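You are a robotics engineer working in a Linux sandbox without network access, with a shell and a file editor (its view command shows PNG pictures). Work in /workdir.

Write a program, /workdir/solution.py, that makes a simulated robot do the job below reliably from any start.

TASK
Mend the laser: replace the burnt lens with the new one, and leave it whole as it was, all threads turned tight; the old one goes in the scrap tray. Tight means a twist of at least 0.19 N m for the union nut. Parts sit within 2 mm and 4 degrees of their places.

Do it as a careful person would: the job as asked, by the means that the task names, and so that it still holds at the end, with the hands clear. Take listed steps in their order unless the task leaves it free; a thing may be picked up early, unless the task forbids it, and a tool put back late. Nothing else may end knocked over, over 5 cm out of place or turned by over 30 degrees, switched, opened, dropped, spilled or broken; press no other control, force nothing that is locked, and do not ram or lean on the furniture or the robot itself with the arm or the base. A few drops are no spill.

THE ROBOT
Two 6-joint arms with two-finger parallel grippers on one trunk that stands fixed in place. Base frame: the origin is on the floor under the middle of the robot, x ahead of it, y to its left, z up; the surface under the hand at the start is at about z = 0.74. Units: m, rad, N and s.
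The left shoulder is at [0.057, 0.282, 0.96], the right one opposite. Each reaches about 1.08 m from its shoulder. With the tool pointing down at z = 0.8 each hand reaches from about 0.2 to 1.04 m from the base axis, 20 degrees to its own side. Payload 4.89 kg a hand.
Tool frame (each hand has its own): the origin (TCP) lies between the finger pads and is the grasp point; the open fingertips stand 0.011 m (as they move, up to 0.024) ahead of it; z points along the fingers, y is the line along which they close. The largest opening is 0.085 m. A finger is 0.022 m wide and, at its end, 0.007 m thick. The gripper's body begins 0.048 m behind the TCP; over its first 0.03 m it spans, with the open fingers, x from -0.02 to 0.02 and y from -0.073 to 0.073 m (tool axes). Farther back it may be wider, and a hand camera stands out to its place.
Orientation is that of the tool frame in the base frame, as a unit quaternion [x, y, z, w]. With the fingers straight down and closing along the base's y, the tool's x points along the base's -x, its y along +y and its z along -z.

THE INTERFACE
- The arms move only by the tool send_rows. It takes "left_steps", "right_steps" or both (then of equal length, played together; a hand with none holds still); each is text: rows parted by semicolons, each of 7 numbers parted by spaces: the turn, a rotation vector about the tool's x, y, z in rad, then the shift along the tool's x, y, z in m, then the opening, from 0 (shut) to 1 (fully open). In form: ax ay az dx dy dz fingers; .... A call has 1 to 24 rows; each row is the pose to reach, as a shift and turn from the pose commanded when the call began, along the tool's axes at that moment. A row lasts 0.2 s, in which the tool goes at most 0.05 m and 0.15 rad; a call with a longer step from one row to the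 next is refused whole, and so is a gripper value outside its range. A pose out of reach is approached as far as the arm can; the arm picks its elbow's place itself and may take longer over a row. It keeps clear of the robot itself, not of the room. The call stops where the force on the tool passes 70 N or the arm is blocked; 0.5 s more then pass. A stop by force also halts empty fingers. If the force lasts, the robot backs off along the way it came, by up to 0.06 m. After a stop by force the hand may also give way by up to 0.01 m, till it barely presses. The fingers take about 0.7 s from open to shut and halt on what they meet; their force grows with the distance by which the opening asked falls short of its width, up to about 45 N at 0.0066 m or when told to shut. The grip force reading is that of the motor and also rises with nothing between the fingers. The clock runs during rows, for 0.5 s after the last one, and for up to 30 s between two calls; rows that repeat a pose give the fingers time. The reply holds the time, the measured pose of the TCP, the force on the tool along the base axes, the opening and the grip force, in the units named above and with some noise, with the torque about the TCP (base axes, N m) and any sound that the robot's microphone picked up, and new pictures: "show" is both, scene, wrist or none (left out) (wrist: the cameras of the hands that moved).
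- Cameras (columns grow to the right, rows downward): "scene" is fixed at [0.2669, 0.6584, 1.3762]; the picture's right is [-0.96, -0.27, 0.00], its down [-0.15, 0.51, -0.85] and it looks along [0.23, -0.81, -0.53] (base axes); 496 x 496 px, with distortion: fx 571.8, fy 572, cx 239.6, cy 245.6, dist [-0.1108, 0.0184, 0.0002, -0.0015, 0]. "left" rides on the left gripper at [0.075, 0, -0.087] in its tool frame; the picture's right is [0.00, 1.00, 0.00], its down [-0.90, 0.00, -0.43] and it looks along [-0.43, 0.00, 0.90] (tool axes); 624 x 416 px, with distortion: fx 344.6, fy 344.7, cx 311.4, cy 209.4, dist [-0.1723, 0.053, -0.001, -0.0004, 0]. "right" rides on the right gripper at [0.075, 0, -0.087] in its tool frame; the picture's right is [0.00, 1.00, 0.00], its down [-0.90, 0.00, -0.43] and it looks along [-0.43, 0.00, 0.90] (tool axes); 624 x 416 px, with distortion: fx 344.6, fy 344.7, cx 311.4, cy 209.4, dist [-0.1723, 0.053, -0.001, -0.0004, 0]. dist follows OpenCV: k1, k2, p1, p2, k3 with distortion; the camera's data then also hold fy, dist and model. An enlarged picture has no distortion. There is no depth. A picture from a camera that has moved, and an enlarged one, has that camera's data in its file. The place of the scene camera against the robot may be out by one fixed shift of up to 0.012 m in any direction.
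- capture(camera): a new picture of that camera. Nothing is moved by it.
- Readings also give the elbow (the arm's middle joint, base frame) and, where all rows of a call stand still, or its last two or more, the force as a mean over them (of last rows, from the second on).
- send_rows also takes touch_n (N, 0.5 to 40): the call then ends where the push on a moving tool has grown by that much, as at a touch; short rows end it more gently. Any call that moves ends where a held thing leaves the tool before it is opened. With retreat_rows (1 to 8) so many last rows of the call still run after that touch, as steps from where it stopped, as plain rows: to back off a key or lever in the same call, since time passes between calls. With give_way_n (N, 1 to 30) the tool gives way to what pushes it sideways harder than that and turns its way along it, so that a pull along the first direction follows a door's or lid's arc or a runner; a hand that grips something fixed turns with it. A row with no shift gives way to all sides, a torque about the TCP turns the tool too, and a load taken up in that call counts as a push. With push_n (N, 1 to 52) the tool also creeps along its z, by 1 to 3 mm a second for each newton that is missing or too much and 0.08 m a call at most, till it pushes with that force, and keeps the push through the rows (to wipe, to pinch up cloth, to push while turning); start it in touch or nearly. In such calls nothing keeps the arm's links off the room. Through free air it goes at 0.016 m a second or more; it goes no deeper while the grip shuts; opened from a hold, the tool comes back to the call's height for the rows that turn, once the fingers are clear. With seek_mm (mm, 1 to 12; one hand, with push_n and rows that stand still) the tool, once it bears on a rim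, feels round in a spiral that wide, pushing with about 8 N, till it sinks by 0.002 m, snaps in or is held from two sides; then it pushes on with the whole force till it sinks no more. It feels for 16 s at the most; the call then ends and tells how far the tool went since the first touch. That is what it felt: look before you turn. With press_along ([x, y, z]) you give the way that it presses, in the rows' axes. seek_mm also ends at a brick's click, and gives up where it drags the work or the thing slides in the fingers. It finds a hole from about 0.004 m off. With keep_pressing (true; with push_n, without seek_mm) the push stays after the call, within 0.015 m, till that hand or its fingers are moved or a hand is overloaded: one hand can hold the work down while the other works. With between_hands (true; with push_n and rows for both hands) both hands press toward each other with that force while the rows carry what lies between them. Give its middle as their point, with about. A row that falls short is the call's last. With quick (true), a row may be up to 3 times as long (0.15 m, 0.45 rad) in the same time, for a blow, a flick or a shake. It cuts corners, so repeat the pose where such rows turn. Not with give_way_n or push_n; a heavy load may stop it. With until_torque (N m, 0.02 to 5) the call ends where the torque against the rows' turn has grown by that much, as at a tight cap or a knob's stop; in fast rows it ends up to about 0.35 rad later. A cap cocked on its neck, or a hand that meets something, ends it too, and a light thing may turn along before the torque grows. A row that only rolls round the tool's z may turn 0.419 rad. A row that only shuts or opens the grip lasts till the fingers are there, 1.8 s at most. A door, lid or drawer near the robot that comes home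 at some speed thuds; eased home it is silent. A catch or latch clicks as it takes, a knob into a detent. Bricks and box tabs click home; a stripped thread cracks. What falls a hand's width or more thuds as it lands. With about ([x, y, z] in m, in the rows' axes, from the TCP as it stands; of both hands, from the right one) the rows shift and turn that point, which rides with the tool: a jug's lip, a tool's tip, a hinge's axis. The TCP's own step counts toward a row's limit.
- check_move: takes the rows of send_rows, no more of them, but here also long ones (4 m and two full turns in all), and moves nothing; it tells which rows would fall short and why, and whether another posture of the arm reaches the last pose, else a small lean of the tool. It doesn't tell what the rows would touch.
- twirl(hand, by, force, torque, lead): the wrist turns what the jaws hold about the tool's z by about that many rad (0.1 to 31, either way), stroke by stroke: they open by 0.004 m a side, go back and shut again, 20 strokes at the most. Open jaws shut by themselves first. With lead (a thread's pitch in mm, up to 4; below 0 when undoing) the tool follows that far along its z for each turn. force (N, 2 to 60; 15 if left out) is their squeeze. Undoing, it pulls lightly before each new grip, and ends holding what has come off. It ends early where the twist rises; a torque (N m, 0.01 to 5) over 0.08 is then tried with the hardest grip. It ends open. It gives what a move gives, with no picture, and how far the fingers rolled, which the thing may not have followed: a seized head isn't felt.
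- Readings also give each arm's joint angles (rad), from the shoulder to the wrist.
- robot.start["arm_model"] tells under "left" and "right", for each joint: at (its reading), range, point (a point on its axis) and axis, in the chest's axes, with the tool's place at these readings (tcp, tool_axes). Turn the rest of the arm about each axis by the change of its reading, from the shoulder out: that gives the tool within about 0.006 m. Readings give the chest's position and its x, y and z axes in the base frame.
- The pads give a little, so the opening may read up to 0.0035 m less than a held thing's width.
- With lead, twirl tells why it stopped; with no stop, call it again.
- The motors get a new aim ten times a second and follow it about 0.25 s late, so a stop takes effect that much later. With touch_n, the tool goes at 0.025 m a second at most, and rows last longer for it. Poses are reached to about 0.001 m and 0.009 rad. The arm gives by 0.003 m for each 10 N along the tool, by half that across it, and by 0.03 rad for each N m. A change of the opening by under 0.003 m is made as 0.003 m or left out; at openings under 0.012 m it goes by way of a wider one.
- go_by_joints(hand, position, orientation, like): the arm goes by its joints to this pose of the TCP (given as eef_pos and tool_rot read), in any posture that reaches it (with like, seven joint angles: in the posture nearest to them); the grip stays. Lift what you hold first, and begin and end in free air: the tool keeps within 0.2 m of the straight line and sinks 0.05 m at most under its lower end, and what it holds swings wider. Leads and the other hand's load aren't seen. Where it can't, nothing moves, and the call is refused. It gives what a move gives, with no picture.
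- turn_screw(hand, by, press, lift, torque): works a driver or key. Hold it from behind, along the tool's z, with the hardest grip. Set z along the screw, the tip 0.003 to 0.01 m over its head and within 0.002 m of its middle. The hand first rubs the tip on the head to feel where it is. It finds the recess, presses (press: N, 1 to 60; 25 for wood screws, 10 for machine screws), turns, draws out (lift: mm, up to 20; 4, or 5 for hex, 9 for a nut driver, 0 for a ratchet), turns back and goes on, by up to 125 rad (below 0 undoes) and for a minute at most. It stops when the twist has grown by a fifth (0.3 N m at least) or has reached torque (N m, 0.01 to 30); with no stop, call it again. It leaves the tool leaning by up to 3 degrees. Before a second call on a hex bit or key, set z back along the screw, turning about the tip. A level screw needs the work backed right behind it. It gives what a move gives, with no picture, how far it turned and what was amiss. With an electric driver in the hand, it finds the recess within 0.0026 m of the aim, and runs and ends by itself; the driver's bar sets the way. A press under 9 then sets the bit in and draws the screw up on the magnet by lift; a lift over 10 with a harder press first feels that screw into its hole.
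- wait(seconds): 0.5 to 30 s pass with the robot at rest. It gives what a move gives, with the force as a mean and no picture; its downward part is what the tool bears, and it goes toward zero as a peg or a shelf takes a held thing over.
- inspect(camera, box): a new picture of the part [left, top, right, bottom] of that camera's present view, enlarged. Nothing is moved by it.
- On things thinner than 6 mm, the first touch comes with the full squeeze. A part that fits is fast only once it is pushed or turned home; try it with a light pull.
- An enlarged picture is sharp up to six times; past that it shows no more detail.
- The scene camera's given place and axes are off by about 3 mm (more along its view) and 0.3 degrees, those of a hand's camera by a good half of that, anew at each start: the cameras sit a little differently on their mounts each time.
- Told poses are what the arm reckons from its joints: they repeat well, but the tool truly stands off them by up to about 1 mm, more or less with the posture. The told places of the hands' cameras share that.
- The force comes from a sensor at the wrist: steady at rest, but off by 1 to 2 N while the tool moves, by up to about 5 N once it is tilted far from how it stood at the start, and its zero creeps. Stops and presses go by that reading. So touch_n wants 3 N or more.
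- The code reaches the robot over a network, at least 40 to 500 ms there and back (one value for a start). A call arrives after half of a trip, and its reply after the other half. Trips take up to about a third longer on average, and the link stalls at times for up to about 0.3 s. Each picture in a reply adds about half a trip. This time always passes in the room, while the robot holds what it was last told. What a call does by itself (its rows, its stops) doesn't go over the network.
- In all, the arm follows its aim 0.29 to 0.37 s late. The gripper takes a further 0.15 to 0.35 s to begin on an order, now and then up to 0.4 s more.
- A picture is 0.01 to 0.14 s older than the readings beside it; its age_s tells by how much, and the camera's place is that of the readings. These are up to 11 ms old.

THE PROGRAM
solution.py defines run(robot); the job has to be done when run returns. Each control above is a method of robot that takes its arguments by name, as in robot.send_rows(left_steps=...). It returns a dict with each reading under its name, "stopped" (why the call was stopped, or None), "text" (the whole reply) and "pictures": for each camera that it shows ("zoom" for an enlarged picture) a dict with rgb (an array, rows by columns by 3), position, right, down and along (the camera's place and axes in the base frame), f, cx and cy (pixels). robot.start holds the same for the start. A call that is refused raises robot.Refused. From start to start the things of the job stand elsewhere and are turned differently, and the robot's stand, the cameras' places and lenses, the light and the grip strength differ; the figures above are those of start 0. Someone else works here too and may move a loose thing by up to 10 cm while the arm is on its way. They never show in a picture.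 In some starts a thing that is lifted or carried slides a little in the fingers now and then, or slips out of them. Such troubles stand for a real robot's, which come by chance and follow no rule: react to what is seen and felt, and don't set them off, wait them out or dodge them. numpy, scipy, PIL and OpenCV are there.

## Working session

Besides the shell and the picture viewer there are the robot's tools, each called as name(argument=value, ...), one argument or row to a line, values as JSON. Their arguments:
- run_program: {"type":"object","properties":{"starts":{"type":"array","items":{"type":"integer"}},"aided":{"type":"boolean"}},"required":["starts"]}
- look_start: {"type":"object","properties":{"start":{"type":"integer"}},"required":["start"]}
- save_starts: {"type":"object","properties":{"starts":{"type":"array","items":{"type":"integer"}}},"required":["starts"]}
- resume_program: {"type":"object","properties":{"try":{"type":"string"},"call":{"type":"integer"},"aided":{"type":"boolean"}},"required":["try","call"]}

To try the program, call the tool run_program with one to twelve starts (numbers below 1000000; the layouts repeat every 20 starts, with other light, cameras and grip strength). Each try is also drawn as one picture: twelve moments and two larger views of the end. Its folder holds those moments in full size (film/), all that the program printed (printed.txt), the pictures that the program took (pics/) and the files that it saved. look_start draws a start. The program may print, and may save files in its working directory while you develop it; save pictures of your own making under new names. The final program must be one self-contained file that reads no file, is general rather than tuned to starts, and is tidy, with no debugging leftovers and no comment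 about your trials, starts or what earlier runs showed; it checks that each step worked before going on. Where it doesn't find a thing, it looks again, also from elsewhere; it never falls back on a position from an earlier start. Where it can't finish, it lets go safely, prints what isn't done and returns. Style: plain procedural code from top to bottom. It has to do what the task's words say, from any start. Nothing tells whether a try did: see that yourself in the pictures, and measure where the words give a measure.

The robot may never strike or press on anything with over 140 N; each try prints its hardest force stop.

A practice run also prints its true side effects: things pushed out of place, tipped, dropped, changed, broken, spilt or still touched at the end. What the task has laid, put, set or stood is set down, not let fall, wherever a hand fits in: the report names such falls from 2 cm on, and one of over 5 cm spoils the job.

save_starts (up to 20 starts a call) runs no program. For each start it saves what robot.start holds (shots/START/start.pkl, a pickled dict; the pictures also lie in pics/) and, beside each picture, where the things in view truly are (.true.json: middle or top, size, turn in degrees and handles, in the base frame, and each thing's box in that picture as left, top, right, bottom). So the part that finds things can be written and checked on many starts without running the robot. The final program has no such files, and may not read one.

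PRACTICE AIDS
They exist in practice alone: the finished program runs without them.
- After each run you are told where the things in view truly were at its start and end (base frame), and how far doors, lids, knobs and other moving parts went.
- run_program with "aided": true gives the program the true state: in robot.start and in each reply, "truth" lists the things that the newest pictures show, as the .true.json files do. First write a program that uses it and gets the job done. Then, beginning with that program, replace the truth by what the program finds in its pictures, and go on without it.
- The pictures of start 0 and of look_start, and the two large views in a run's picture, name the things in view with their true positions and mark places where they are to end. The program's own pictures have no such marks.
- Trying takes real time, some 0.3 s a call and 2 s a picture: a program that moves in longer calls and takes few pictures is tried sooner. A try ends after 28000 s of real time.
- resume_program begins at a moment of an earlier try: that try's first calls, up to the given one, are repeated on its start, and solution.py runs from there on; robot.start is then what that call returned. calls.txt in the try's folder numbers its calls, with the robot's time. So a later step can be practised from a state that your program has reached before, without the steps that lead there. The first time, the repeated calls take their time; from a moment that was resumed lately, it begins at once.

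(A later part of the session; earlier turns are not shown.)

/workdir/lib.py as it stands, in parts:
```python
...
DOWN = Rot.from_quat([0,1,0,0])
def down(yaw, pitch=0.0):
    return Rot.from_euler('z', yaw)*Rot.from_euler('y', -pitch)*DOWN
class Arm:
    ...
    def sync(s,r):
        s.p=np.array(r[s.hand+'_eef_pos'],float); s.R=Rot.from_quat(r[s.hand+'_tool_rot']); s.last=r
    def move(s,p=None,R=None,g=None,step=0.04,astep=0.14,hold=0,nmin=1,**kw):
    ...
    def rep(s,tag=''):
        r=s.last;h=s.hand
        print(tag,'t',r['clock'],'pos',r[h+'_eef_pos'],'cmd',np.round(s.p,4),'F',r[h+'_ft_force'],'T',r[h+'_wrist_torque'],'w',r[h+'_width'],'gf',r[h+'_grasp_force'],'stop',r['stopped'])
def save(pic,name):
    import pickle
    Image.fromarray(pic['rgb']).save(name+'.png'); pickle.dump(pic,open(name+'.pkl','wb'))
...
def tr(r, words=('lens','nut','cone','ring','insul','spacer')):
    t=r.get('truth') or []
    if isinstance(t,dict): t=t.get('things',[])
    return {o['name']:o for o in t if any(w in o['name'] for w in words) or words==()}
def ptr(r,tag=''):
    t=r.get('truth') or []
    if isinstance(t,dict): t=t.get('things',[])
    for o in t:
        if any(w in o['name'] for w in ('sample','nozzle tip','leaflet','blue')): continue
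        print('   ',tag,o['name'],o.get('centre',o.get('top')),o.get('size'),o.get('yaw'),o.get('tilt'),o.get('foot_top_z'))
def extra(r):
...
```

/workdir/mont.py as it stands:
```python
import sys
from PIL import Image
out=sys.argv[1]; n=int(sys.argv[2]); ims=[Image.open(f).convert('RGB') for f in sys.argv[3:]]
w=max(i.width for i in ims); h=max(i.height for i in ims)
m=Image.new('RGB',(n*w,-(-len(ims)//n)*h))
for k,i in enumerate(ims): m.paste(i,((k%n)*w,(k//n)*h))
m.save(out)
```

View /workdir/v/a.png

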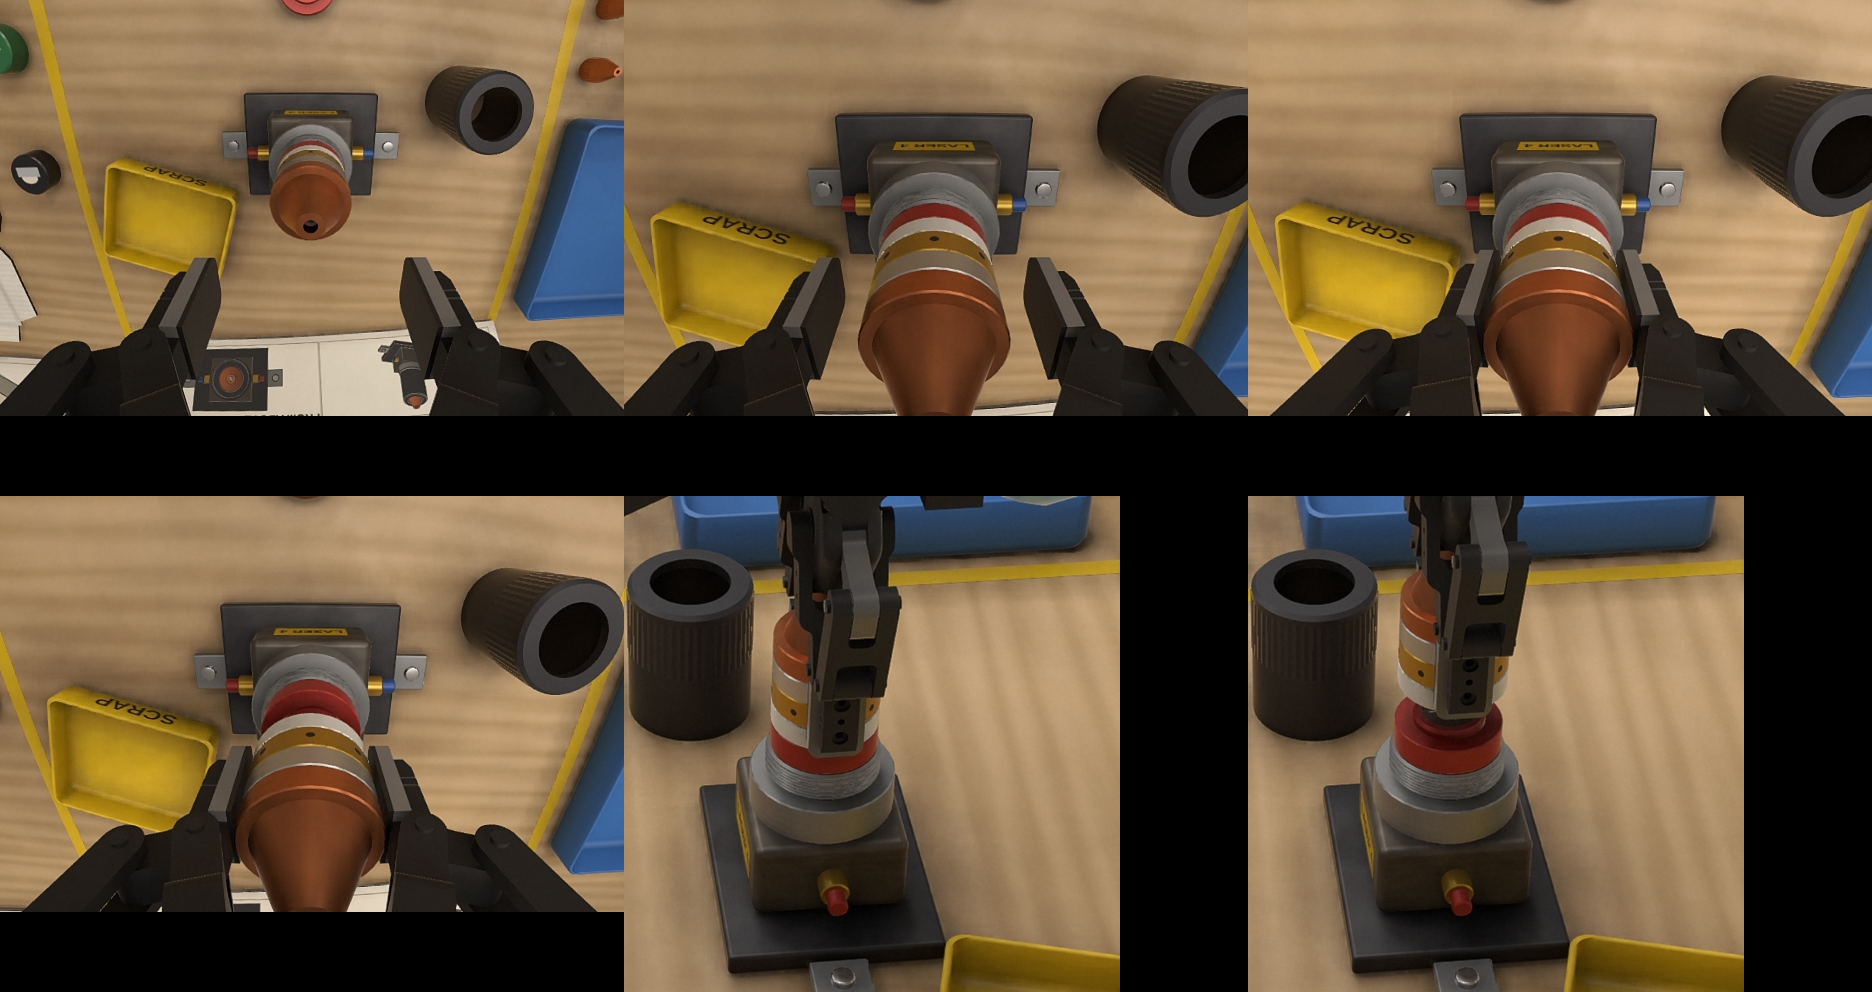

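```bash
cd /workdir
cat > solution.py <<'EOF'
import sys; sys.path.insert(0,'/workdir')
from lib import *
def run(robot):
    r=robot.wait(seconds=0.5); robot.start.update(r)
    A=Arm(robot,'right'); A.g=0
    c=np.array([0.48,0.065]); P=[0.39,-0.07]; Y=0
    def T(name,cam='right'):
        r=robot.capture(camera=cam); t=tr(r).get(name); print('   T',name,t and (t['centre'],t['yaw'],t['tilt'])); return t
    A.move([*c,0.90]); A.move([*P,0.90]); A.move([*P,0.772])
    r=A.move([*P,0.755],step=0.002,touch_n=5); A.rep('stack down')
    A.move(g=0.75,hold=2); r=A.move([*P,0.90],show='wrist'); ptr(r); save(r['pictures']['right'],'p1')
    r=A.move([*c,0.90],show='wrist'); save(r['pictures']['right'],'p2')
    A.move([*c,0.839],step=0.02); r=A.move(g=0,hold=2,show='wrist'); A.rep('lens grip'); save(r['pictures']['right'],'p3')
    r=A.move([*c,0.87],step=0.01,show='wrist'); A.rep('lens lift'); save(r['pictures']['right'],'p4')
    A.move([0.553,-0.07,0.87],down(-1.2)); A.move([0.553,-0.07,0.78]); r=A.move([0.553,-0.07,0.76],step=0.002,touch_n=4); A.rep('in tray')
    A.move(g=0.7,hold=2); r=A.move([0.553,-0.07,0.90],show='wrist'); ptr(r); save(r['pictures']['right'],'p5')
    N=[0.354,0.062]
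    r=A.move([*N,0.90],down(0),show='wrist'); save(r['pictures']['right'],'p6'); A.move([*N,0.764],step=0.02); r=A.move(g=0,hold=2); A.rep('new grip')
    A.move([*N,0.87]); r=A.move([*c,0.87],show='wrist'); save(r['pictures']['right'],'p7')
    A.move([*c,0.846],step=0.01);  r=A.move([*c,0.83],step=0.001,touch_n=5); A.rep('new down'); T('new lens')
    A.move(g=0.75,hold=2); r=A.move([*c,0.90],show='wrist'); ptr(r); save(r['pictures']['right'],'p8')
    A.move([*P,0.90]); A.move([*P,0.7645],step=0.02); A.move(g=0,hold=2); A.rep('stack grip'); A.move([*P,0.88]); A.move([*c,0.88])
    A.move([*c,0.859],step=0.01);  r=A.move([*c,0.843],step=0.001,touch_n=7); A.rep('stack down'); T('seal ring')
    A.move(g=0.85,hold=2); r=A.move([*c,0.95],show='wrist'); ptr(r)
    N=[0.439,0.191]
    A.move([*N,0.95]); A.move([*N,0.80]); A.move(g=0,hold=2); A.rep('nut grip'); r=A.move([*N,0.97],show='wrist'); save(r['pictures']['right'],'p9')
    r=A.move([*c,0.97],show='wrist'); save(r['pictures']['right'],'p10')
    r=A.move([*c,0.86],step=0.004,touch_n=5); A.rep('nut down'); T('union nut')
EOF
```

```text
(no output)
```

resume_program(
  try="runs/006_start9",
  call=95,
  aided=true,
)

```text
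start 9: the program ran to its end; ended at 257 s after 44 calls; force stops 0; side effects: hd nut is still touched; picture: runs/007_start9/film.png
truly, at the start (base frame, m): new lens middle [0.354, 0.062, 0.748], turned -9.0 degrees; outer cone middle [0.48, 0.065, 0.876], turned -90.0 degrees; union nut middle [0.48, 0.065, 0.839], turned -90.0 degrees; scrap tray top [0.553, -0.07, 0.744], turned 73.0 degrees; blue tray middle [0.555, 0.408, 0.757], turned -90.0 degrees; head leaflet middle [0.8, 0.082, 0.873], turned -85.0 degrees; nozzle tip middle [0.405, 0.362, 0.756], turned 90.0 degrees; nozzle tip middle [0.405, 0.312, 0.756], turned 90.0 degrees; scrap tray middle [0.553, -0.07, 0.752], turned -107.0 degrees; black sample mount middle [0.5, -0.2, 0.75], turned -90.0 degrees; nozzle tip middle [0.355, 0.362, 0.756], turned 90.0 degrees; nozzle tip middle [0.355, 0.312, 0.756], turned 90.0 degrees; green sample mount middle [0.39, -0.2, 0.75], turned -90.0 degrees; sample box left back ear middle [0.549, -0.289, 0.741], turned to 0.0 degrees (shut 90.0, open 0.0)
truly, at the end (base frame, m): outer cone middle [0.48, 0.065, 0.876], turned -90.0 degrees; union nut middle [0.48, 0.065, 0.844], turned -11.0 degrees; burnt lens middle [0.553, -0.07, 0.752], turned -159.0 degrees; scrap tray top [0.553, -0.07, 0.744], turned 73.0 degrees; scrap tray middle [0.553, -0.07, 0.752], turned -107.0 degrees; nozzle tip middle [0.405, 0.312, 0.756], turned 90.0 degrees; black sample mount middle [0.5, -0.2, 0.75], turned -90.0 degrees; nozzle tip middle [0.355, 0.312, 0.756], turned 90.0 degrees; green sample mount middle [0.39, -0.2, 0.75], turned -90.0 degrees; head leaflet middle [0.8, 0.082, 0.873], turned -85.0 degrees; nozzle tip middle [0.305, 0.312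, 0.756], turned 90.0 degrees; nozzle tip middle [0.405, 0.362, 0.756], turned 90.0 degrees; blue tray middle [0.555, 0.408, 0.757], turned -90.0 degrees; nozzle tip middle [0.355, 0.362, 0.756], turned 90.0 degrees; nozzle tip middle [0.305, 0.362, 0.756], turned 90.0 degrees; sample box left side middle [0.453, -0.289, 0.741], turned to 0.0 degrees (shut 90.0, open 0.0)
truly, parts that move: sample box left back ear turns from 90 (shut) to 0 (open) degrees: 0 at the start, 0 to 0 on the way, 0 at the end; sample box left side turns from 90 (shut) to 0 (open) degrees: 0 at the start, 0 to 0 on the way, 0 at the end; sample box left front ear turns from 90 (shut) to 0 (open) degrees: 0 at the start, 0 to 0 on the way, 0 at the end; sample box left lid wing turns from 90 (shut) to 0 (open) degrees: 0 at the start, 0 to 0 on the way, 0 at the end; sample box front wall turns from 90 (shut) to 0 (open) degrees: -0 at the start, -0 to -0 on the way, -0 at the end; sample box wall top turns from 90 (shut) to 0 (open) degrees: 0 at the start, 0 to 0 on the way, 0 at the end
 line, as far along as the tool got
   T new lens ([0.48, 0.065, 0.823], -9.0, 0)
     new lens [0.48, 0.065, 0.823] [0.044, 0.044, 0.016] -9.0 0 [0.815, 0.831]
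     seal ring [0.39, -0.07, 0.747] [0.044, 0.044, 0.014] -90.0 0 [0.74, 0.754]
     powder ring [0.39, -0.07, 0.758] [0.044, 0.044, 0.016] -90.0 0 [0.75, 0.766]
     inner cone [0.39, -0.07, 0.78] [0.044, 0.044, 0.036] -90.0 0 [0.762, 0.798]
     outer cone [0.39, -0.07, 0.789] [0.044, 0.044, 0.034] -90.0 0 [0.772, 0.806]
     union nut [0.439, 0.191, 0.775] [0.058, 0.058, 0.071] -11.0 0 [0.74, 0.811]
     burnt lens [0.553, -0.07, 0.752] [0.044, 0.044, 0.016] -159.0 0 [0.744, 0.76]
     scrap tray [0.553, -0.07, 0.744] [0.112, 0.092] 73.0 None None
     scrap tray [0.553, -0.07, 0.752] [0.12, 0.1, 0.025] -107.0 0 [0.74, 0.765]
stack grip t 228.0 pos [0.3899, -0.0703, 0.7642] cmd [ 0.39   -0.07    0.7645] F [-0.4, -0.5, -0.2] T [0.03, -0.08, 0.03] w 0.0441 gf 27.3 stop None
stack down t 236.2 pos [0.48, 0.0649, 0.8513] cmd [0.48   0.0649 0.8513] F [-0.2, -1.1, -1.9] T [0.18, -0.04, 0.01] w 0.0441 gf 26.7 stop stopped in row 13 (right hand): the force on the tool changed by as much as was asked; the commanded pose now lies on the row's line, as far along as the tool got
   T seal ring ([0.48, 0.065, 0.834], -90.0, 0)
     new lens [0.48, 0.065, 0.823] [0.044, 0.044, 0.016] -9.0 0 [0.815, 0.831]
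     seal ring [0.48, 0.065, 0.834] [0.044, 0.044, 0.014] -90.0 0 [0.827, 0.841]
     powder ring [0.48, 0.065, 0.845] [0.044, 0.044, 0.016] -90.0 0 [0.837, 0.853]
     inner cone [0.48, 0.065, 0.867] [0.044, 0.044, 0.036] -90.0 0 [0.849, 0.885]
     outer cone [0.48, 0.065, 0.876] [0.044, 0.044, 0.034] -90.0 0 [0.859, 0.893]
     union nut [0.439, 0.191, 0.775] [0.058, 0.058, 0.071] -11.0 0 [0.74, 0.811]
     burnt lens [0.553, -0.07, 0.752] [0.044, 0.044, 0.016] -159.0 0 [0.744, 0.76]
     scrap tray [0.553, -0.07, 0.744] [0.112, 0.092] 73.0 None None
     scrap tray [0.553, -0.07, 0.752] [0.12, 0.1, 0.025] -107.0 0 [0.74, 0.765]
nut grip t 245.7 pos [0.4389, 0.1911, 0.7998] cmd [0.439 0.191 0.8  ] F [0.3, -1.1, 0.2] T [0.15, 0.01, 0.01] w 0.0567 gf 27.0 stop None
nut down t 256.9 pos [0.4801, 0.0648, 0.8683] cmd [0.4801 0.0648 0.8683] F [-0.1, -0.6, -2.3] T [0.21, -0.18, 0.05] w 0.0567 gf 27.2 stop stopped in row 4 (right hand): the force on the tool changed by as much as was asked; the commanded pose now lies on the row's line, as far along as the tool got
   T union nut ([0.48, 0.065, 0.844], -11.0, 0)
```

```bash
cd /workdir; D=$(ls -d runs/* | tail -1); cat $D/printed.txt | grep -v scrap | cut -c1-170 | grep -v '^     '; tail -3 $D/calls.txt; python3 mont.py v/a.png 3 $D/p{1,2,3,4,5,7,8,9,10}.png
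```

```text
stack down t 179.8 pos [0.3898, -0.0703, 0.765] cmd [ 0.3898 -0.0703  0.765 ] F [-0.5, -1.0, -3.2] T [0.17, -0.11, 0.01] w 0.0441 gf 26.4 stop stopped in row 7 (right han
lens grip t 190.0 pos [0.4798, 0.0654, 0.8392] cmd [0.48  0.065 0.839] F [-0.5, -0.5, 0.0] T [0.08, -0.07, -0.01] w 0.0441 gf 26.9 stop None
lens lift t 191.9 pos [0.4797, 0.0652, 0.8698] cmd [0.48  0.065 0.87 ] F [-0.3, -1.1, -0.6] T [0.17, -0.04, -0.02] w 0.0441 gf 27.0 stop None
in tray t 199.0 pos [0.5529, -0.07, 0.768] cmd [ 0.5529 -0.07    0.768 ] F [-0.1, -0.3, 0.5] T [0.09, -0.06, 0.02] w 0.0441 gf 26.6 stop stopped in row 10 (right hand): t
new grip t 210.5 pos [0.3545, 0.0623, 0.7653] cmd [0.354 0.062 0.764] F [-0.3, 0.3, -0.1] T [-0.04, -0.05, 0.01] w 0.043 gf 26.7 stop None
new down t 218.1 pos [0.4807, 0.0647, 0.8403] cmd [0.4807 0.0647 0.8403] F [-0.4, 0.0, 0.6] T [0.02, -0.11, 0.02] w 0.043 gf 26.6 stop stopped in row 10 (right hand): the
   T new lens ([0.48, 0.065, 0.823], -9.0, 0)
stack grip t 228.0 pos [0.3899, -0.0703, 0.7642] cmd [ 0.39   -0.07    0.7645] F [-0.4, -0.5, -0.2] T [0.03, -0.08, 0.03] w 0.0441 gf 27.3 stop None
stack down t 236.2 pos [0.48, 0.0649, 0.8513] cmd [0.48   0.0649 0.8513] F [-0.2, -1.1, -1.9] T [0.18, -0.04, 0.01] w 0.0441 gf 26.7 stop stopped in row 13 (right hand): 
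   T seal ring ([0.48, 0.065, 0.834], -90.0, 0)
nut grip t 245.7 pos [0.4389, 0.1911, 0.7998] cmd [0.439 0.191 0.8  ] F [0.3, -1.1, 0.2] T [0.15, 0.01, 0.01] w 0.0567 gf 27.0 stop None
nut down t 256.9 pos [0.4801, 0.0648, 0.8683] cmd [0.4801 0.0648 0.8683] F [-0.1, -0.6, -2.3] T [0.21, -0.18, 0.05] w 0.0567 gf 27.2 stop stopped in row 4 (right hand): t
   T union nut ([0.48, 0.065, 0.844], -11.0, 0)
137 255.4 s send_rows
138 256.9 s send_rows
139 257.1 s capture
```

View /workdir/v/a.png

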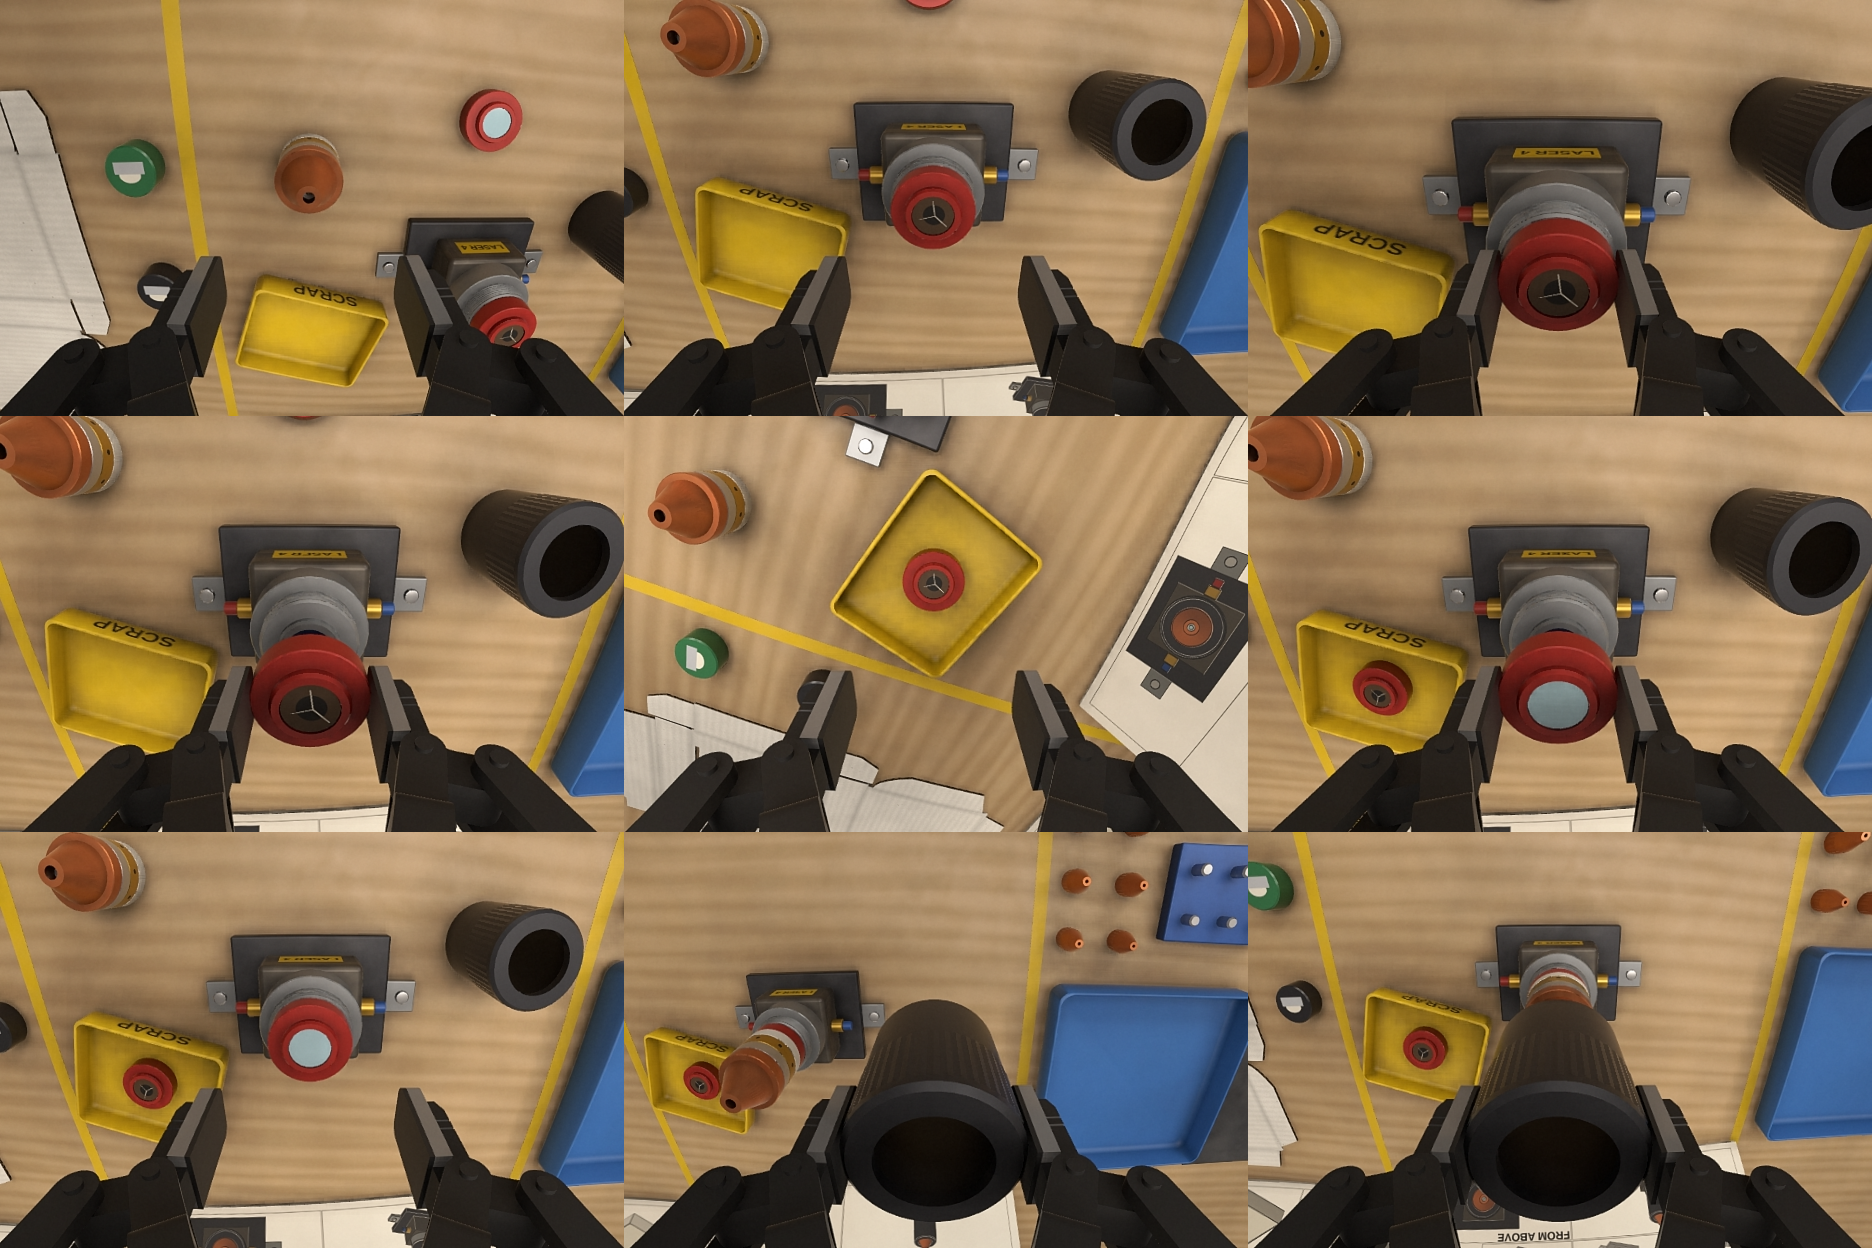

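```bash
cd /workdir; cat > solution.py <<'EOF'
import sys; sys.path.insert(0,'/workdir')
from lib import *
def run(robot):
    r=robot.wait(seconds=0.5); robot.start.update(r)
    A=Arm(robot,'right'); A.g=0
    c=np.array([0.48,0.065])
    def T(name,cam='right'):
        r=robot.capture(camera=cam); t=tr(r).get(name); print('   T',name,t and (t['centre'],t['yaw'],t['tilt'],t['foot_top_z'])); return t
    def yawto(y1,dz=0,step=0.4,hold=0,**kw):
        nonlocal yaw
        n=int(np.ceil(abs(y1-yaw)/step)); rows=[]
        for k in range(1,n+1): rows.append('0 0 %.5f 0 0 %.5f %.3f'%(-(y1-yaw)*k/n,-dz*k/n,A.g))
        rows+=[rows[-1]]*hold
        r=robot.send_rows(right_steps=';'.join(rows),**kw); A.last=r
        if r['stopped']:
            A.sync(r); yaw=(A.R*DOWN.inv()).as_euler('zyx')[0]; return r
        yaw=y1; A.R=down(yaw); A.p=A.p+[0,0,dz]
        return r
    yaw=0
    A.move([*c,A.p[2]],down(0))
    yawto(1.5); A.rep('back'); 
    A.move(A.p+[0,0,-0.0015]); A.rep('press')
    for k in range(10):
        for j in range(2):
            r=yawto(yaw-np.pi/2,-0.0015/4,step=0.2,until_torque=0.12); A.rep('  turn %.2f'%yaw)
            if r['stopped']: break
        T('union nut')
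        if r['stopped']: break
        A.move(g=0.85,hold=1); z=A.p[2]
        yawto(1.5,0.0); A.move([*c,0.866]); A.move(g=0,hold=2); A.move([*c,0.865]); A.rep('grip')
    print(r['text'])
    for k in range(12):
        r=yawto(yaw-0.04,0,step=0.02,hold=2); A.rep('  tight %.2f meas %.3f'%(yaw,(Rot.from_quat(r['right_tool_rot'])*DOWN.inv()).as_euler('zyx')[0])); T('union nut')
        if abs(r['right_wrist_torque'][2])>0.45: break
EOF
```

```text
(no output)
```

resume_program(
  try="runs/007_start9",
  call=138,
  aided=true,
)

```text
start 9: the program ran to its end; ended at 352 s after 57 calls; force stops 0; side effects: hd nut is still touched; picture: runs/008_start9/film.png
truly, at the start (base frame, m): new lens middle [0.354, 0.062, 0.748], turned -9.0 degrees; outer cone middle [0.48, 0.065, 0.876], turned -90.0 degrees; union nut middle [0.48, 0.065, 0.839], turned -90.0 degrees; scrap tray top [0.553, -0.07, 0.744], turned 73.0 degrees; blue tray middle [0.555, 0.408, 0.757], turned -90.0 degrees; head leaflet middle [0.8, 0.082, 0.873], turned -85.0 degrees; nozzle tip middle [0.405, 0.362, 0.756], turned 90.0 degrees; nozzle tip middle [0.405, 0.312, 0.756], turned 90.0 degrees; scrap tray middle [0.553, -0.07, 0.752], turned -107.0 degrees; black sample mount middle [0.5, -0.2, 0.75], turned -90.0 degrees; nozzle tip middle [0.355, 0.362, 0.756], turned 90.0 degrees; nozzle tip middle [0.355, 0.312, 0.756], turned 90.0 degrees; green sample mount middle [0.39, -0.2, 0.75], turned -90.0 degrees; sample box left back ear middle [0.549, -0.289, 0.741], turned to 0.0 degrees (shut 90.0, open 0.0)
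truly, at the end (base frame, m): outer cone middle [0.48, 0.065, 0.876], turned -90.0 degrees; union nut middle [0.48, 0.065, 0.839], turned -12.0 degrees; burnt lens middle [0.553, -0.07, 0.752], turned -159.0 degrees; scrap tray top [0.553, -0.07, 0.744], turned 73.0 degrees; scrap tray middle [0.553, -0.07, 0.752], turned -107.0 degrees; nozzle tip middle [0.405, 0.312, 0.756], turned 90.0 degrees; black sample mount middle [0.5, -0.2, 0.75], turned -90.0 degrees; nozzle tip middle [0.355, 0.312, 0.756], turned 90.0 degrees; green sample mount middle [0.39, -0.2, 0.75], turned -90.0 degrees; head leaflet middle [0.8, 0.082, 0.873], turned -85.0 degrees; nozzle tip middle [0.305, 0.312, 0.756], turned 90.0 degrees; nozzle tip middle [0.405, 0.362, 0.756], turned 90.0 degrees; blue tray middle [0.555, 0.408, 0.757], turned -90.0 degrees; nozzle tip middle [0.355, 0.362, 0.756], turned 90.0 degrees; nozzle tip middle [0.305, 0.362, 0.756], turned 90.0 degrees; sample box left side middle [0.453, -0.289, 0.741], turned to 0.0 degrees (shut 90.0, open 0.0)
truly, parts that move: sample box left back ear turns from 90 (shut) to 0 (open) degrees: 0 at the start, 0 to 0 on the way, 0 at the end; sample box left front ear turns from 90 (shut) to 0 (open) degrees: 0 at the start, 0 to 0 on the way, 0 at the end; sample box left side turns from 90 (shut) to 0 (open) degrees: 0 at the start, 0 to 0 on the way, 0 at the end; sample box front wall turns from 90 (shut) to 0 (open) degrees: -0 at the start, -0 to -0 on the way, -0 at the end; sample box left lid wing turns from 90 (shut) to 0 (open) degrees: 0 at the start, 0 to 0 on the way, 0 at the end
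4, -0.06, -0.03] w 0.0577 gf 26.9 stop None
  turn -0.07 t 338.4 pos [0.4809, 0.0651, 0.8662] cmd [0.48   0.065  0.8646] F [1.6, -1.9, 3.0] T [0.07, -0.08, 0.05] w 0.0577 gf 26.4 stop None
  turn -1.43 t 340.9 pos [0.4805, 0.0649, 0.8657] cmd [0.4805 0.0649 0.8657] F [-0.4, -0.3, 0.5] T [0.17, -0.11, -0.3] w 0.0567 gf 25.0 stop stopped in row 8 (right hand): the torque grew by the amount asked; the commanded pose is now the measured one
   T union nut ([0.48, 0.065, 0.839], -3.0, 0, [0.804, 0.875])
clock: 340.9
left_eef_pos: [0.6603, 0.4517, 1.0622]
left_tool_rot: [0.0, 1.0, 0.0, 0.0]
left_ft_force: [-0.2, -1.5, 1.4]
left_wrist_torque: [0.19, -0.02, -0.02]
left_width: 0.0851
left_grasp_force: 0.0
left_joint angles: [-0.278, 0.237, 0.0, 1.51, 1.747, 1.571, -0.278]
left_elbow: [0.158, 0.4409, 1.3731]
right_eef_pos: [0.4805, 0.0649, 0.8657]
right_tool_rot: [0.656, 0.755, -0.001, 0.001]
right_ft_force: [-0.4, -0.3, 0.5]
right_wrist_torque: [0.17, -0.11, -0.3]
right_width: 0.0567
right_grasp_force: 25.0
right_joint angles: [0.648, 0.506, 0.0, 1.674, 2.18, 1.573, 2.077]
right_elbow: [0.22, -0.2901, 1.3321]
right joints allow a turn about the tool's z of: [0.873, -5.061]
chest position: [-0.0, 0.0, 0.9599]
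chest axes: [[1.0, 0.0, 0.0], [0.0, 1.0, 0.0], [0.0, 0.0, 1.0]]
stopped in row 8 (right hand): the torque grew by the amount asked; the commanded pose is now the measured one
  tight -1.47 meas -1.449 t 343.1 pos [0.4805, 0.0648, 0.8657] cmd [0.4805 0.0649 0.8657] F [-0.4, -1.4, 1.4] T [0.1, 0.21, 0.32] w 0.0567 gf 24.8 stop None
   T union nut ([0.48, 0.065, 0.839], -4.0, 0, [0.804, 0.875])
  tight -1.51 meas -1.487 t 345.3 pos [0.4805, 0.0648, 0.8657] cmd [0.4805 0.0649 0.8657] F [-2.1, -2.3, 2.5] T [0.06, -0.09, 0.33] w 0.0567 gf 25.1 stop None
   T union nut ([0.48, 0.065, 0.839], -6.0, 0, [0.804, 0.875])
  tight -1.55 meas -1.528 t 347.5 pos [0.4803, 0.0646, 0.8658] cmd [0.4805 0.0649 0.8657] F [-1.9, -1.3, 1.3] T [-0.01, 0.04, 0.35] w 0.0567 gf 24.5 stop None
   T union nut ([0.48, 0.065, 0.839], -8.0, 0, [0.804, 0.875])
  tight -1.59 meas -1.569 t 349.6 pos [0.4803, 0.0646, 0.8658] cmd [0.4805 0.0649 0.8657] F [-2.1, -2.1, 1.6] T [0.08, -0.03, 0.35] w 0.0567 gf 24.7 stop None
   T union nut ([0.48, 0.065, 0.839], -11.0, 0, [0.804, 0.875])
  tight -1.63 meas -1.600 t 351.9 pos [0.4803, 0.0643, 0.8658] cmd [0.4805 0.0649 0.8657] F [0.0, -1.4, 0.0] T [0.0, 0.03, 0.67] w 0.057 gf 25.5 stop None
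   T union nut ([0.48, 0.065, 0.839], -12.0, 0, [0.804, 0.875])
```

```bash
cd /workdir; D=$(ls -d runs/* | tail -1); cat $D/printed.txt | grep -v -e scrap -e ^left -e ^chest | cut -c1-170 | grep -v '^     '
```

```text
back t 260.9 pos [0.4804, 0.0653, 0.8685] cmd [0.48   0.065  0.8682] F [1.7, -2.5, -1.8] T [0.13, -0.08, -0.26] w 0.0577 gf 26.2 stop None
press t 261.9 pos [0.4804, 0.0652, 0.8685] cmd [0.48   0.065  0.8667] F [4.4, -1.4, -1.1] T [0.24, 0.06, -0.24] w 0.0577 gf 26.8 stop None
  turn -0.07 t 264.8 pos [0.4807, 0.0649, 0.8681] cmd [0.48   0.065  0.8663] F [3.6, -0.5, 0.7] T [-0.2, -0.09, 0.05] w 0.0577 gf 26.6 stop None
  turn -1.64 t 267.4 pos [0.4805, 0.0647, 0.8676] cmd [0.48  0.065 0.866] F [3.2, -4.6, 2.2] T [0.02, -0.14, 0.05] w 0.0577 gf 26.5 stop None
   T union nut ([0.48, 0.065, 0.843], 171.0, 0, [0.808, 0.878])
grip t 276.7 pos [0.4805, 0.0658, 0.8664] cmd [0.48  0.065 0.865] F [3.7, -0.5, 0.3] T [0.07, 0.09, 0.02] w 0.0577 gf 26.5 stop None
  turn -0.07 t 279.2 pos [0.4811, 0.065, 0.8658] cmd [0.48   0.065  0.8646] F [2.4, -2.0, 1.8] T [-0.13, -0.03, 0.05] w 0.0577 gf 26.8 stop None
  turn -1.64 t 281.6 pos [0.4801, 0.0641, 0.8655] cmd [0.48   0.065  0.8642] F [3.8, -4.0, 1.2] T [0.11, 0.13, 0.05] w 0.0577 gf 26.4 stop None
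   T union nut ([0.48, 0.065, 0.842], -9.0, 0, [0.807, 0.878])
grip t 290.7 pos [0.4802, 0.0648, 0.8667] cmd [0.48  0.065 0.865] F [4.0, -1.2, 0.8] T [0.15, -0.2, 0.0] w 0.0577 gf 26.9 stop None
  turn -0.07 t 293.2 pos [0.4803, 0.0648, 0.8663] cmd [0.48   0.065  0.8646] F [2.1, -0.7, 2.6] T [0.14, -0.27, 0.04] w 0.0577 gf 26.6 stop None
  turn -1.64 t 295.7 pos [0.4804, 0.0649, 0.8657] cmd [0.48   0.065  0.8642] F [0.6, -2.3, 3.3] T [0.04, -0.4, 0.04] w 0.0577 gf 26.9 stop None
   T union nut ([0.48, 0.065, 0.842], 171.0, 0, [0.806, 0.877])
grip t 305.8 pos [0.4803, 0.0655, 0.8668] cmd [0.48  0.065 0.865] F [2.9, -1.0, 1.4] T [0.06, 0.03, 0.05] w 0.0577 gf 26.9 stop None
  turn -0.07 t 308.2 pos [0.4807, 0.065, 0.8664] cmd [0.48   0.065  0.8646] F [3.2, 0.2, -0.5] T [-0.17, -0.1, 0.05] w 0.0577 gf 26.3 stop None
  turn -1.64 t 310.7 pos [0.4805, 0.0646, 0.8658] cmd [0.48   0.065  0.8642] F [2.8, -4.0, 0.4] T [0.09, -0.22, 0.03] w 0.0577 gf 26.3 stop None
   T union nut ([0.48, 0.065, 0.841], -9.0, 0, [0.805, 0.876])
grip t 319.9 pos [0.4803, 0.0654, 0.8672] cmd [0.48  0.065 0.865] F [1.7, -2.1, 3.9] T [0.1, 0.0, 0.04] w 0.0577 gf 26.6 stop None
  turn -0.07 t 322.3 pos [0.4806, 0.0651, 0.8667] cmd [0.48   0.065  0.8646] F [0.1, -3.4, 4.7] T [0.37, -0.23, 0.04] w 0.0577 gf 27.2 stop None
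  turn -1.64 t 325.7 pos [0.4804, 0.0645, 0.8662] cmd [0.48   0.065  0.8642] F [1.1, -5.8, 4.5] T [0.24, -0.01, 0.04] w 0.0577 gf 26.2 stop None
   T union nut ([0.48, 0.065, 0.84], 170.0, 0, [0.805, 0.875])
grip t 335.1 pos [0.4803, 0.0657, 0.8666] cmd [0.48  0.065 0.865] F [3.3, -0.7, 0.2] T [0.14, -0.06, -0.03] w 0.0577 gf 26.9 stop None
  turn -0.07 t 338.4 pos [0.4809, 0.0651, 0.8662] cmd [0.48   0.065  0.8646] F [1.6, -1.9, 3.0] T [0.07, -0.08, 0.05] w 0.0577 gf 26.4 stop None
  turn -1.43 t 340.9 pos [0.4805, 0.0649, 0.8657] cmd [0.4805 0.0649 0.8657] F [-0.4, -0.3, 0.5] T [0.17, -0.11, -0.3] w 0.0567 gf 25.0 stop stopped in row 8 (right hand)
   T union nut ([0.48, 0.065, 0.839], -3.0, 0, [0.804, 0.875])
clock: 340.9
right_eef_pos: [0.4805, 0.0649, 0.8657]
right_tool_rot: [0.656, 0.755, -0.001, 0.001]
right_ft_force: [-0.4, -0.3, 0.5]
right_wrist_torque: [0.17, -0.11, -0.3]
right_width: 0.0567
right_grasp_force: 25.0
right_joint angles: [0.648, 0.506, 0.0, 1.674, 2.18, 1.573, 2.077]
right_elbow: [0.22, -0.2901, 1.3321]
right joints allow a turn about the tool's z of: [0.873, -5.061]
stopped in row 8 (right hand): the torque grew by the amount asked; the commanded pose is now the measured one
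  tight -1.47 meas -1.449 t 343.1 pos [0.4805, 0.0648, 0.8657] cmd [0.4805 0.0649 0.8657] F [-0.4, -1.4, 1.4] T [0.1, 0.21, 0.32] w 0.0567 gf 24.8 stop None
   T union nut ([0.48, 0.065, 0.839], -4.0, 0, [0.804, 0.875])
  tight -1.51 meas -1.487 t 345.3 pos [0.4805, 0.0648, 0.8657] cmd [0.4805 0.0649 0.8657] F [-2.1, -2.3, 2.5] T [0.06, -0.09, 0.33] w 0.0567 gf 25.1 stop None
   T union nut ([0.48, 0.065, 0.839], -6.0, 0, [0.804, 0.875])
  tight -1.55 meas -1.528 t 347.5 pos [0.4803, 0.0646, 0.8658] cmd [0.4805 0.0649 0.8657] F [-1.9, -1.3, 1.3] T [-0.01, 0.04, 0.35] w 0.0567 gf 24.5 stop None
   T union nut ([0.48, 0.065, 0.839], -8.0, 0, [0.804, 0.875])
  tight -1.59 meas -1.569 t 349.6 pos [0.4803, 0.0646, 0.8658] cmd [0.4805 0.0649 0.8657] F [-2.1, -2.1, 1.6] T [0.08, -0.03, 0.35] w 0.0567 gf 24.7 stop None
   T union nut ([0.48, 0.065, 0.839], -11.0, 0, [0.804, 0.875])
  tight -1.63 meas -1.600 t 351.9 pos [0.4803, 0.0643, 0.8658] cmd [0.4805 0.0649 0.8657] F [0.0, -1.4, 0.0] T [0.0, 0.03, 0.67] w 0.057 gf 25.5 stop None
   T union nut ([0.48, 0.065, 0.839], -12.0, 0, [0.804, 0.875])
```

```bash
cd /workdir
python3 -c "
import json,glob,pickle,numpy as np
for i in range(20):
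    d={}
    for c in ['scene','left','right']:
        for o in json.load(open(f'shots/{i}/pics/000_{c}.true.json'))['things']: d.setdefault(o['name'],o)
    g=lambda n: np.array(d[n].get('centre',d[n].get('top'))[:2]) if n in d else np.array([np.nan]*2)
    s=pickle.load(open(f'shots/{i}/start.pkl','rb'))
    h=g('union nut'); b=g('black sample mount')
    print(i,'head',h,'black',b,'blue',g('blue tray'),'leaf',g('head leaflet'),'lens',np.round(g('new lens')-h,3),'tray',np.round(g('scrap tray')-h,3),'L',np.round(s['left_eef_pos'],2),'R',np.round(s['right_eef_pos'],2), s['right_tool_rot'], s['chest position'][2])
"
```

```text
0 head [0.48  0.065] black [ 0.5 -0.2] blue [0.555 0.408] leaf [0.73  0.038] lens [ 0.093 -0.015] tray [ 0.056 -0.141] L [0.49 0.28 1.12] R [ 0.53 -0.19  1.1 ] [0.0, 1.0, 0.0, -0.001] 0.96
1 head [0.53  0.015] black [ 0.55 -0.25] blue [0.605 0.358] leaf [nan nan] lens [-0.041  0.14 ] tray [ 0.069 -0.135] L [0.53 0.2  1.11] R [ 0.51 -0.22  1.16] [0.0, 1.0, 0.0, 0.0] 0.96
2 head [ 0.43  -0.035] black [ 0.45 -0.3 ] blue [0.505 0.308] leaf [ 0.723 -0.049] lens [-0.012  0.131] tray [ 0.07  -0.148] L [0.54 0.14 1.14] R [ 0.5  -0.25  1.14] [0.0, 1.0, 0.0, 0.0] 0.9601
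3 head [0.53  0.065] black [ 0.55 -0.2 ] blue [0.605 0.408] leaf [0.844 0.093] lens [0.108 0.053] tray [ 0.107 -0.119] L [0.62 0.28 1.06] R [ 0.54 -0.13  1.11] [0.0, 1.0, 0.0, 0.0] 0.9601
4 head [ 0.48  -0.085] black [ 0.5  -0.35] blue [0.555 0.258] leaf [nan nan] lens [-0.066  0.101] tray [ 0.132 -0.081] L [0.54 0.15 1.09] R [ 0.5  -0.26  1.11] [0.0, 1.0, 0.0, 0.0] 0.96
5 head [0.43  0.065] black [ 0.45 -0.2 ] blue [0.505 0.408] leaf [0.704 0.057] lens [-0.088 -0.12 ] tray [ 0.072 -0.138] L [0.57 0.34 1.05] R [ 0.62 -0.19  1.07] [0.0, 1.0, 0.001, 0.001] 0.9599
6 head [0.53  0.065] black [ 0.55 -0.2 ] blue [0.605 0.408] leaf [nan nan] lens [0.109 0.068] tray [-0.02  -0.139] L [0.56 0.38 1.15] R [ 0.52 -0.2   1.06] [0.0, 1.0, 0.001, 0.0] 0.9599
7 head [0.78  0.065] black [nan nan] blue [nan nan] leaf [nan nan] lens [ 0.029 -0.119] tray [ 0.126 -0.151] L [0.52 0.21 1.1 ] R [ 0.51 -0.23  1.12] [-0.001, 1.0, 0.001, 0.0] 0.9599
8 head [0.43  0.015] black [ 0.45 -0.25] blue [0.505 0.358] leaf [0.75  0.024] lens [0.034 0.16 ] tray [ 0.104 -0.149] L [0.62 0.28 1.09] R [ 0.64 -0.27  1.11] [0.0, 1.0, 0.0, 0.0] 0.9601
9 head [0.48  0.065] black [ 0.5 -0.2] blue [0.555 0.408] leaf [0.8   0.082] lens [-0.126 -0.003] tray [ 0.073 -0.135] L [0.66 0.35 1.06] R [ 0.55 -0.12  1.15] [0.0, 1.0, 0.0, 0.0] 0.9599
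10 head [ 0.53  -0.085] black [ 0.55 -0.35] blue [0.605 0.258] leaf [nan nan] lens [0.067 0.119] tray [ 0.109 -0.043] L [0.61 0.17 1.06] R [ 0.66 -0.39  1.09] [0.001, 1.0, 0.0, 0.0] 0.9599
11 head [0.53  0.065] black [ 0.55 -0.2 ] blue [nan nan] leaf [nan nan] lens [0.09  0.024] tray [ 0.121 -0.158] L [0.51 0.22 1.12] R [ 0.6  -0.16  1.05] [0.001, 1.0, -0.001, -0.001] 0.9599
12 head [ 0.43  -0.035] black [ 0.45 -0.3 ] blue [0.505 0.308] leaf [ 0.764 -0.017] lens [-0.095  0.041] tray [ 0.126 -0.085] L [0.58 0.22 1.09] R [ 0.69 -0.39  1.06] [0.0, 1.0, 0.001, 0.003] 0.9597
13 head [0.48  0.065] black [ 0.5 -0.2] blue [0.555 0.408] leaf [0.808 0.087] lens [-0.121  0.073] tray [ 0.113 -0.151] L [0.51 0.24 1.13] R [ 0.55 -0.12  1.08] [0.0, 1.0, 0.001, 0.001] 0.96
14 head [0.43  0.015] black [ 0.45 -0.25] blue [0.505 0.358] leaf [0.756 0.024] lens [0.037 0.134] tray [ 0.077 -0.158] L [0.52 0.2  1.14] R [ 0.56 -0.21  1.11] [-0.002, 1.0, -0.001, 0.0] 0.96
15 head [ 0.43  -0.035] black [ 0.45 -0.3 ] blue [0.505 0.308] leaf [ 0.675 -0.048] lens [-0.075  0.052] tray [ 0.06  -0.131] L [0.55 0.12 1.09] R [ 0.57 -0.35  1.16] [0.0, 1.0, 0.0, 0.0] 0.9599
16 head [0.48  0.015] black [ 0.5  -0.25] blue [0.555 0.358] leaf [nan nan] lens [-0.009  0.131] tray [-0.018 -0.154] L [0.49 0.27 1.11] R [ 0.53 -0.19  1.15] [0.0, 1.0, 0.0, 0.001] 0.9599
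17 head [0.43  0.015] black [ 0.45 -0.25] blue [0.505 0.358] leaf [0.699 0.013] lens [-0.161  0.046] tray [ 0.031 -0.153] L [0.61 0.21 1.11] R [ 0.53 -0.18  1.1 ] [0.0, 1.0, 0.0, 0.0] 0.9599
18 head [ 0.48  -0.085] black [ 0.5  -0.35] blue [0.555 0.258] leaf [nan nan] lens [-0.069  0.109] tray [ 0.122 -0.124] L [0.54 0.16 1.16] R [ 0.47 -0.31  1.11] [-0.001, 1.0, 0.0, 0.001] 0.9601
19 head [0.48  0.065] black [ 0.5 -0.2] blue [0.555 0.408] leaf [0.758 0.046] lens [-0.091  0.009] tray [ 0.069 -0.14 ] L [0.62 0.27 1.11] R [ 0.53 -0.19  1.1 ] [0.0, 1.0, 0.0, 0.0] 0.9599
```

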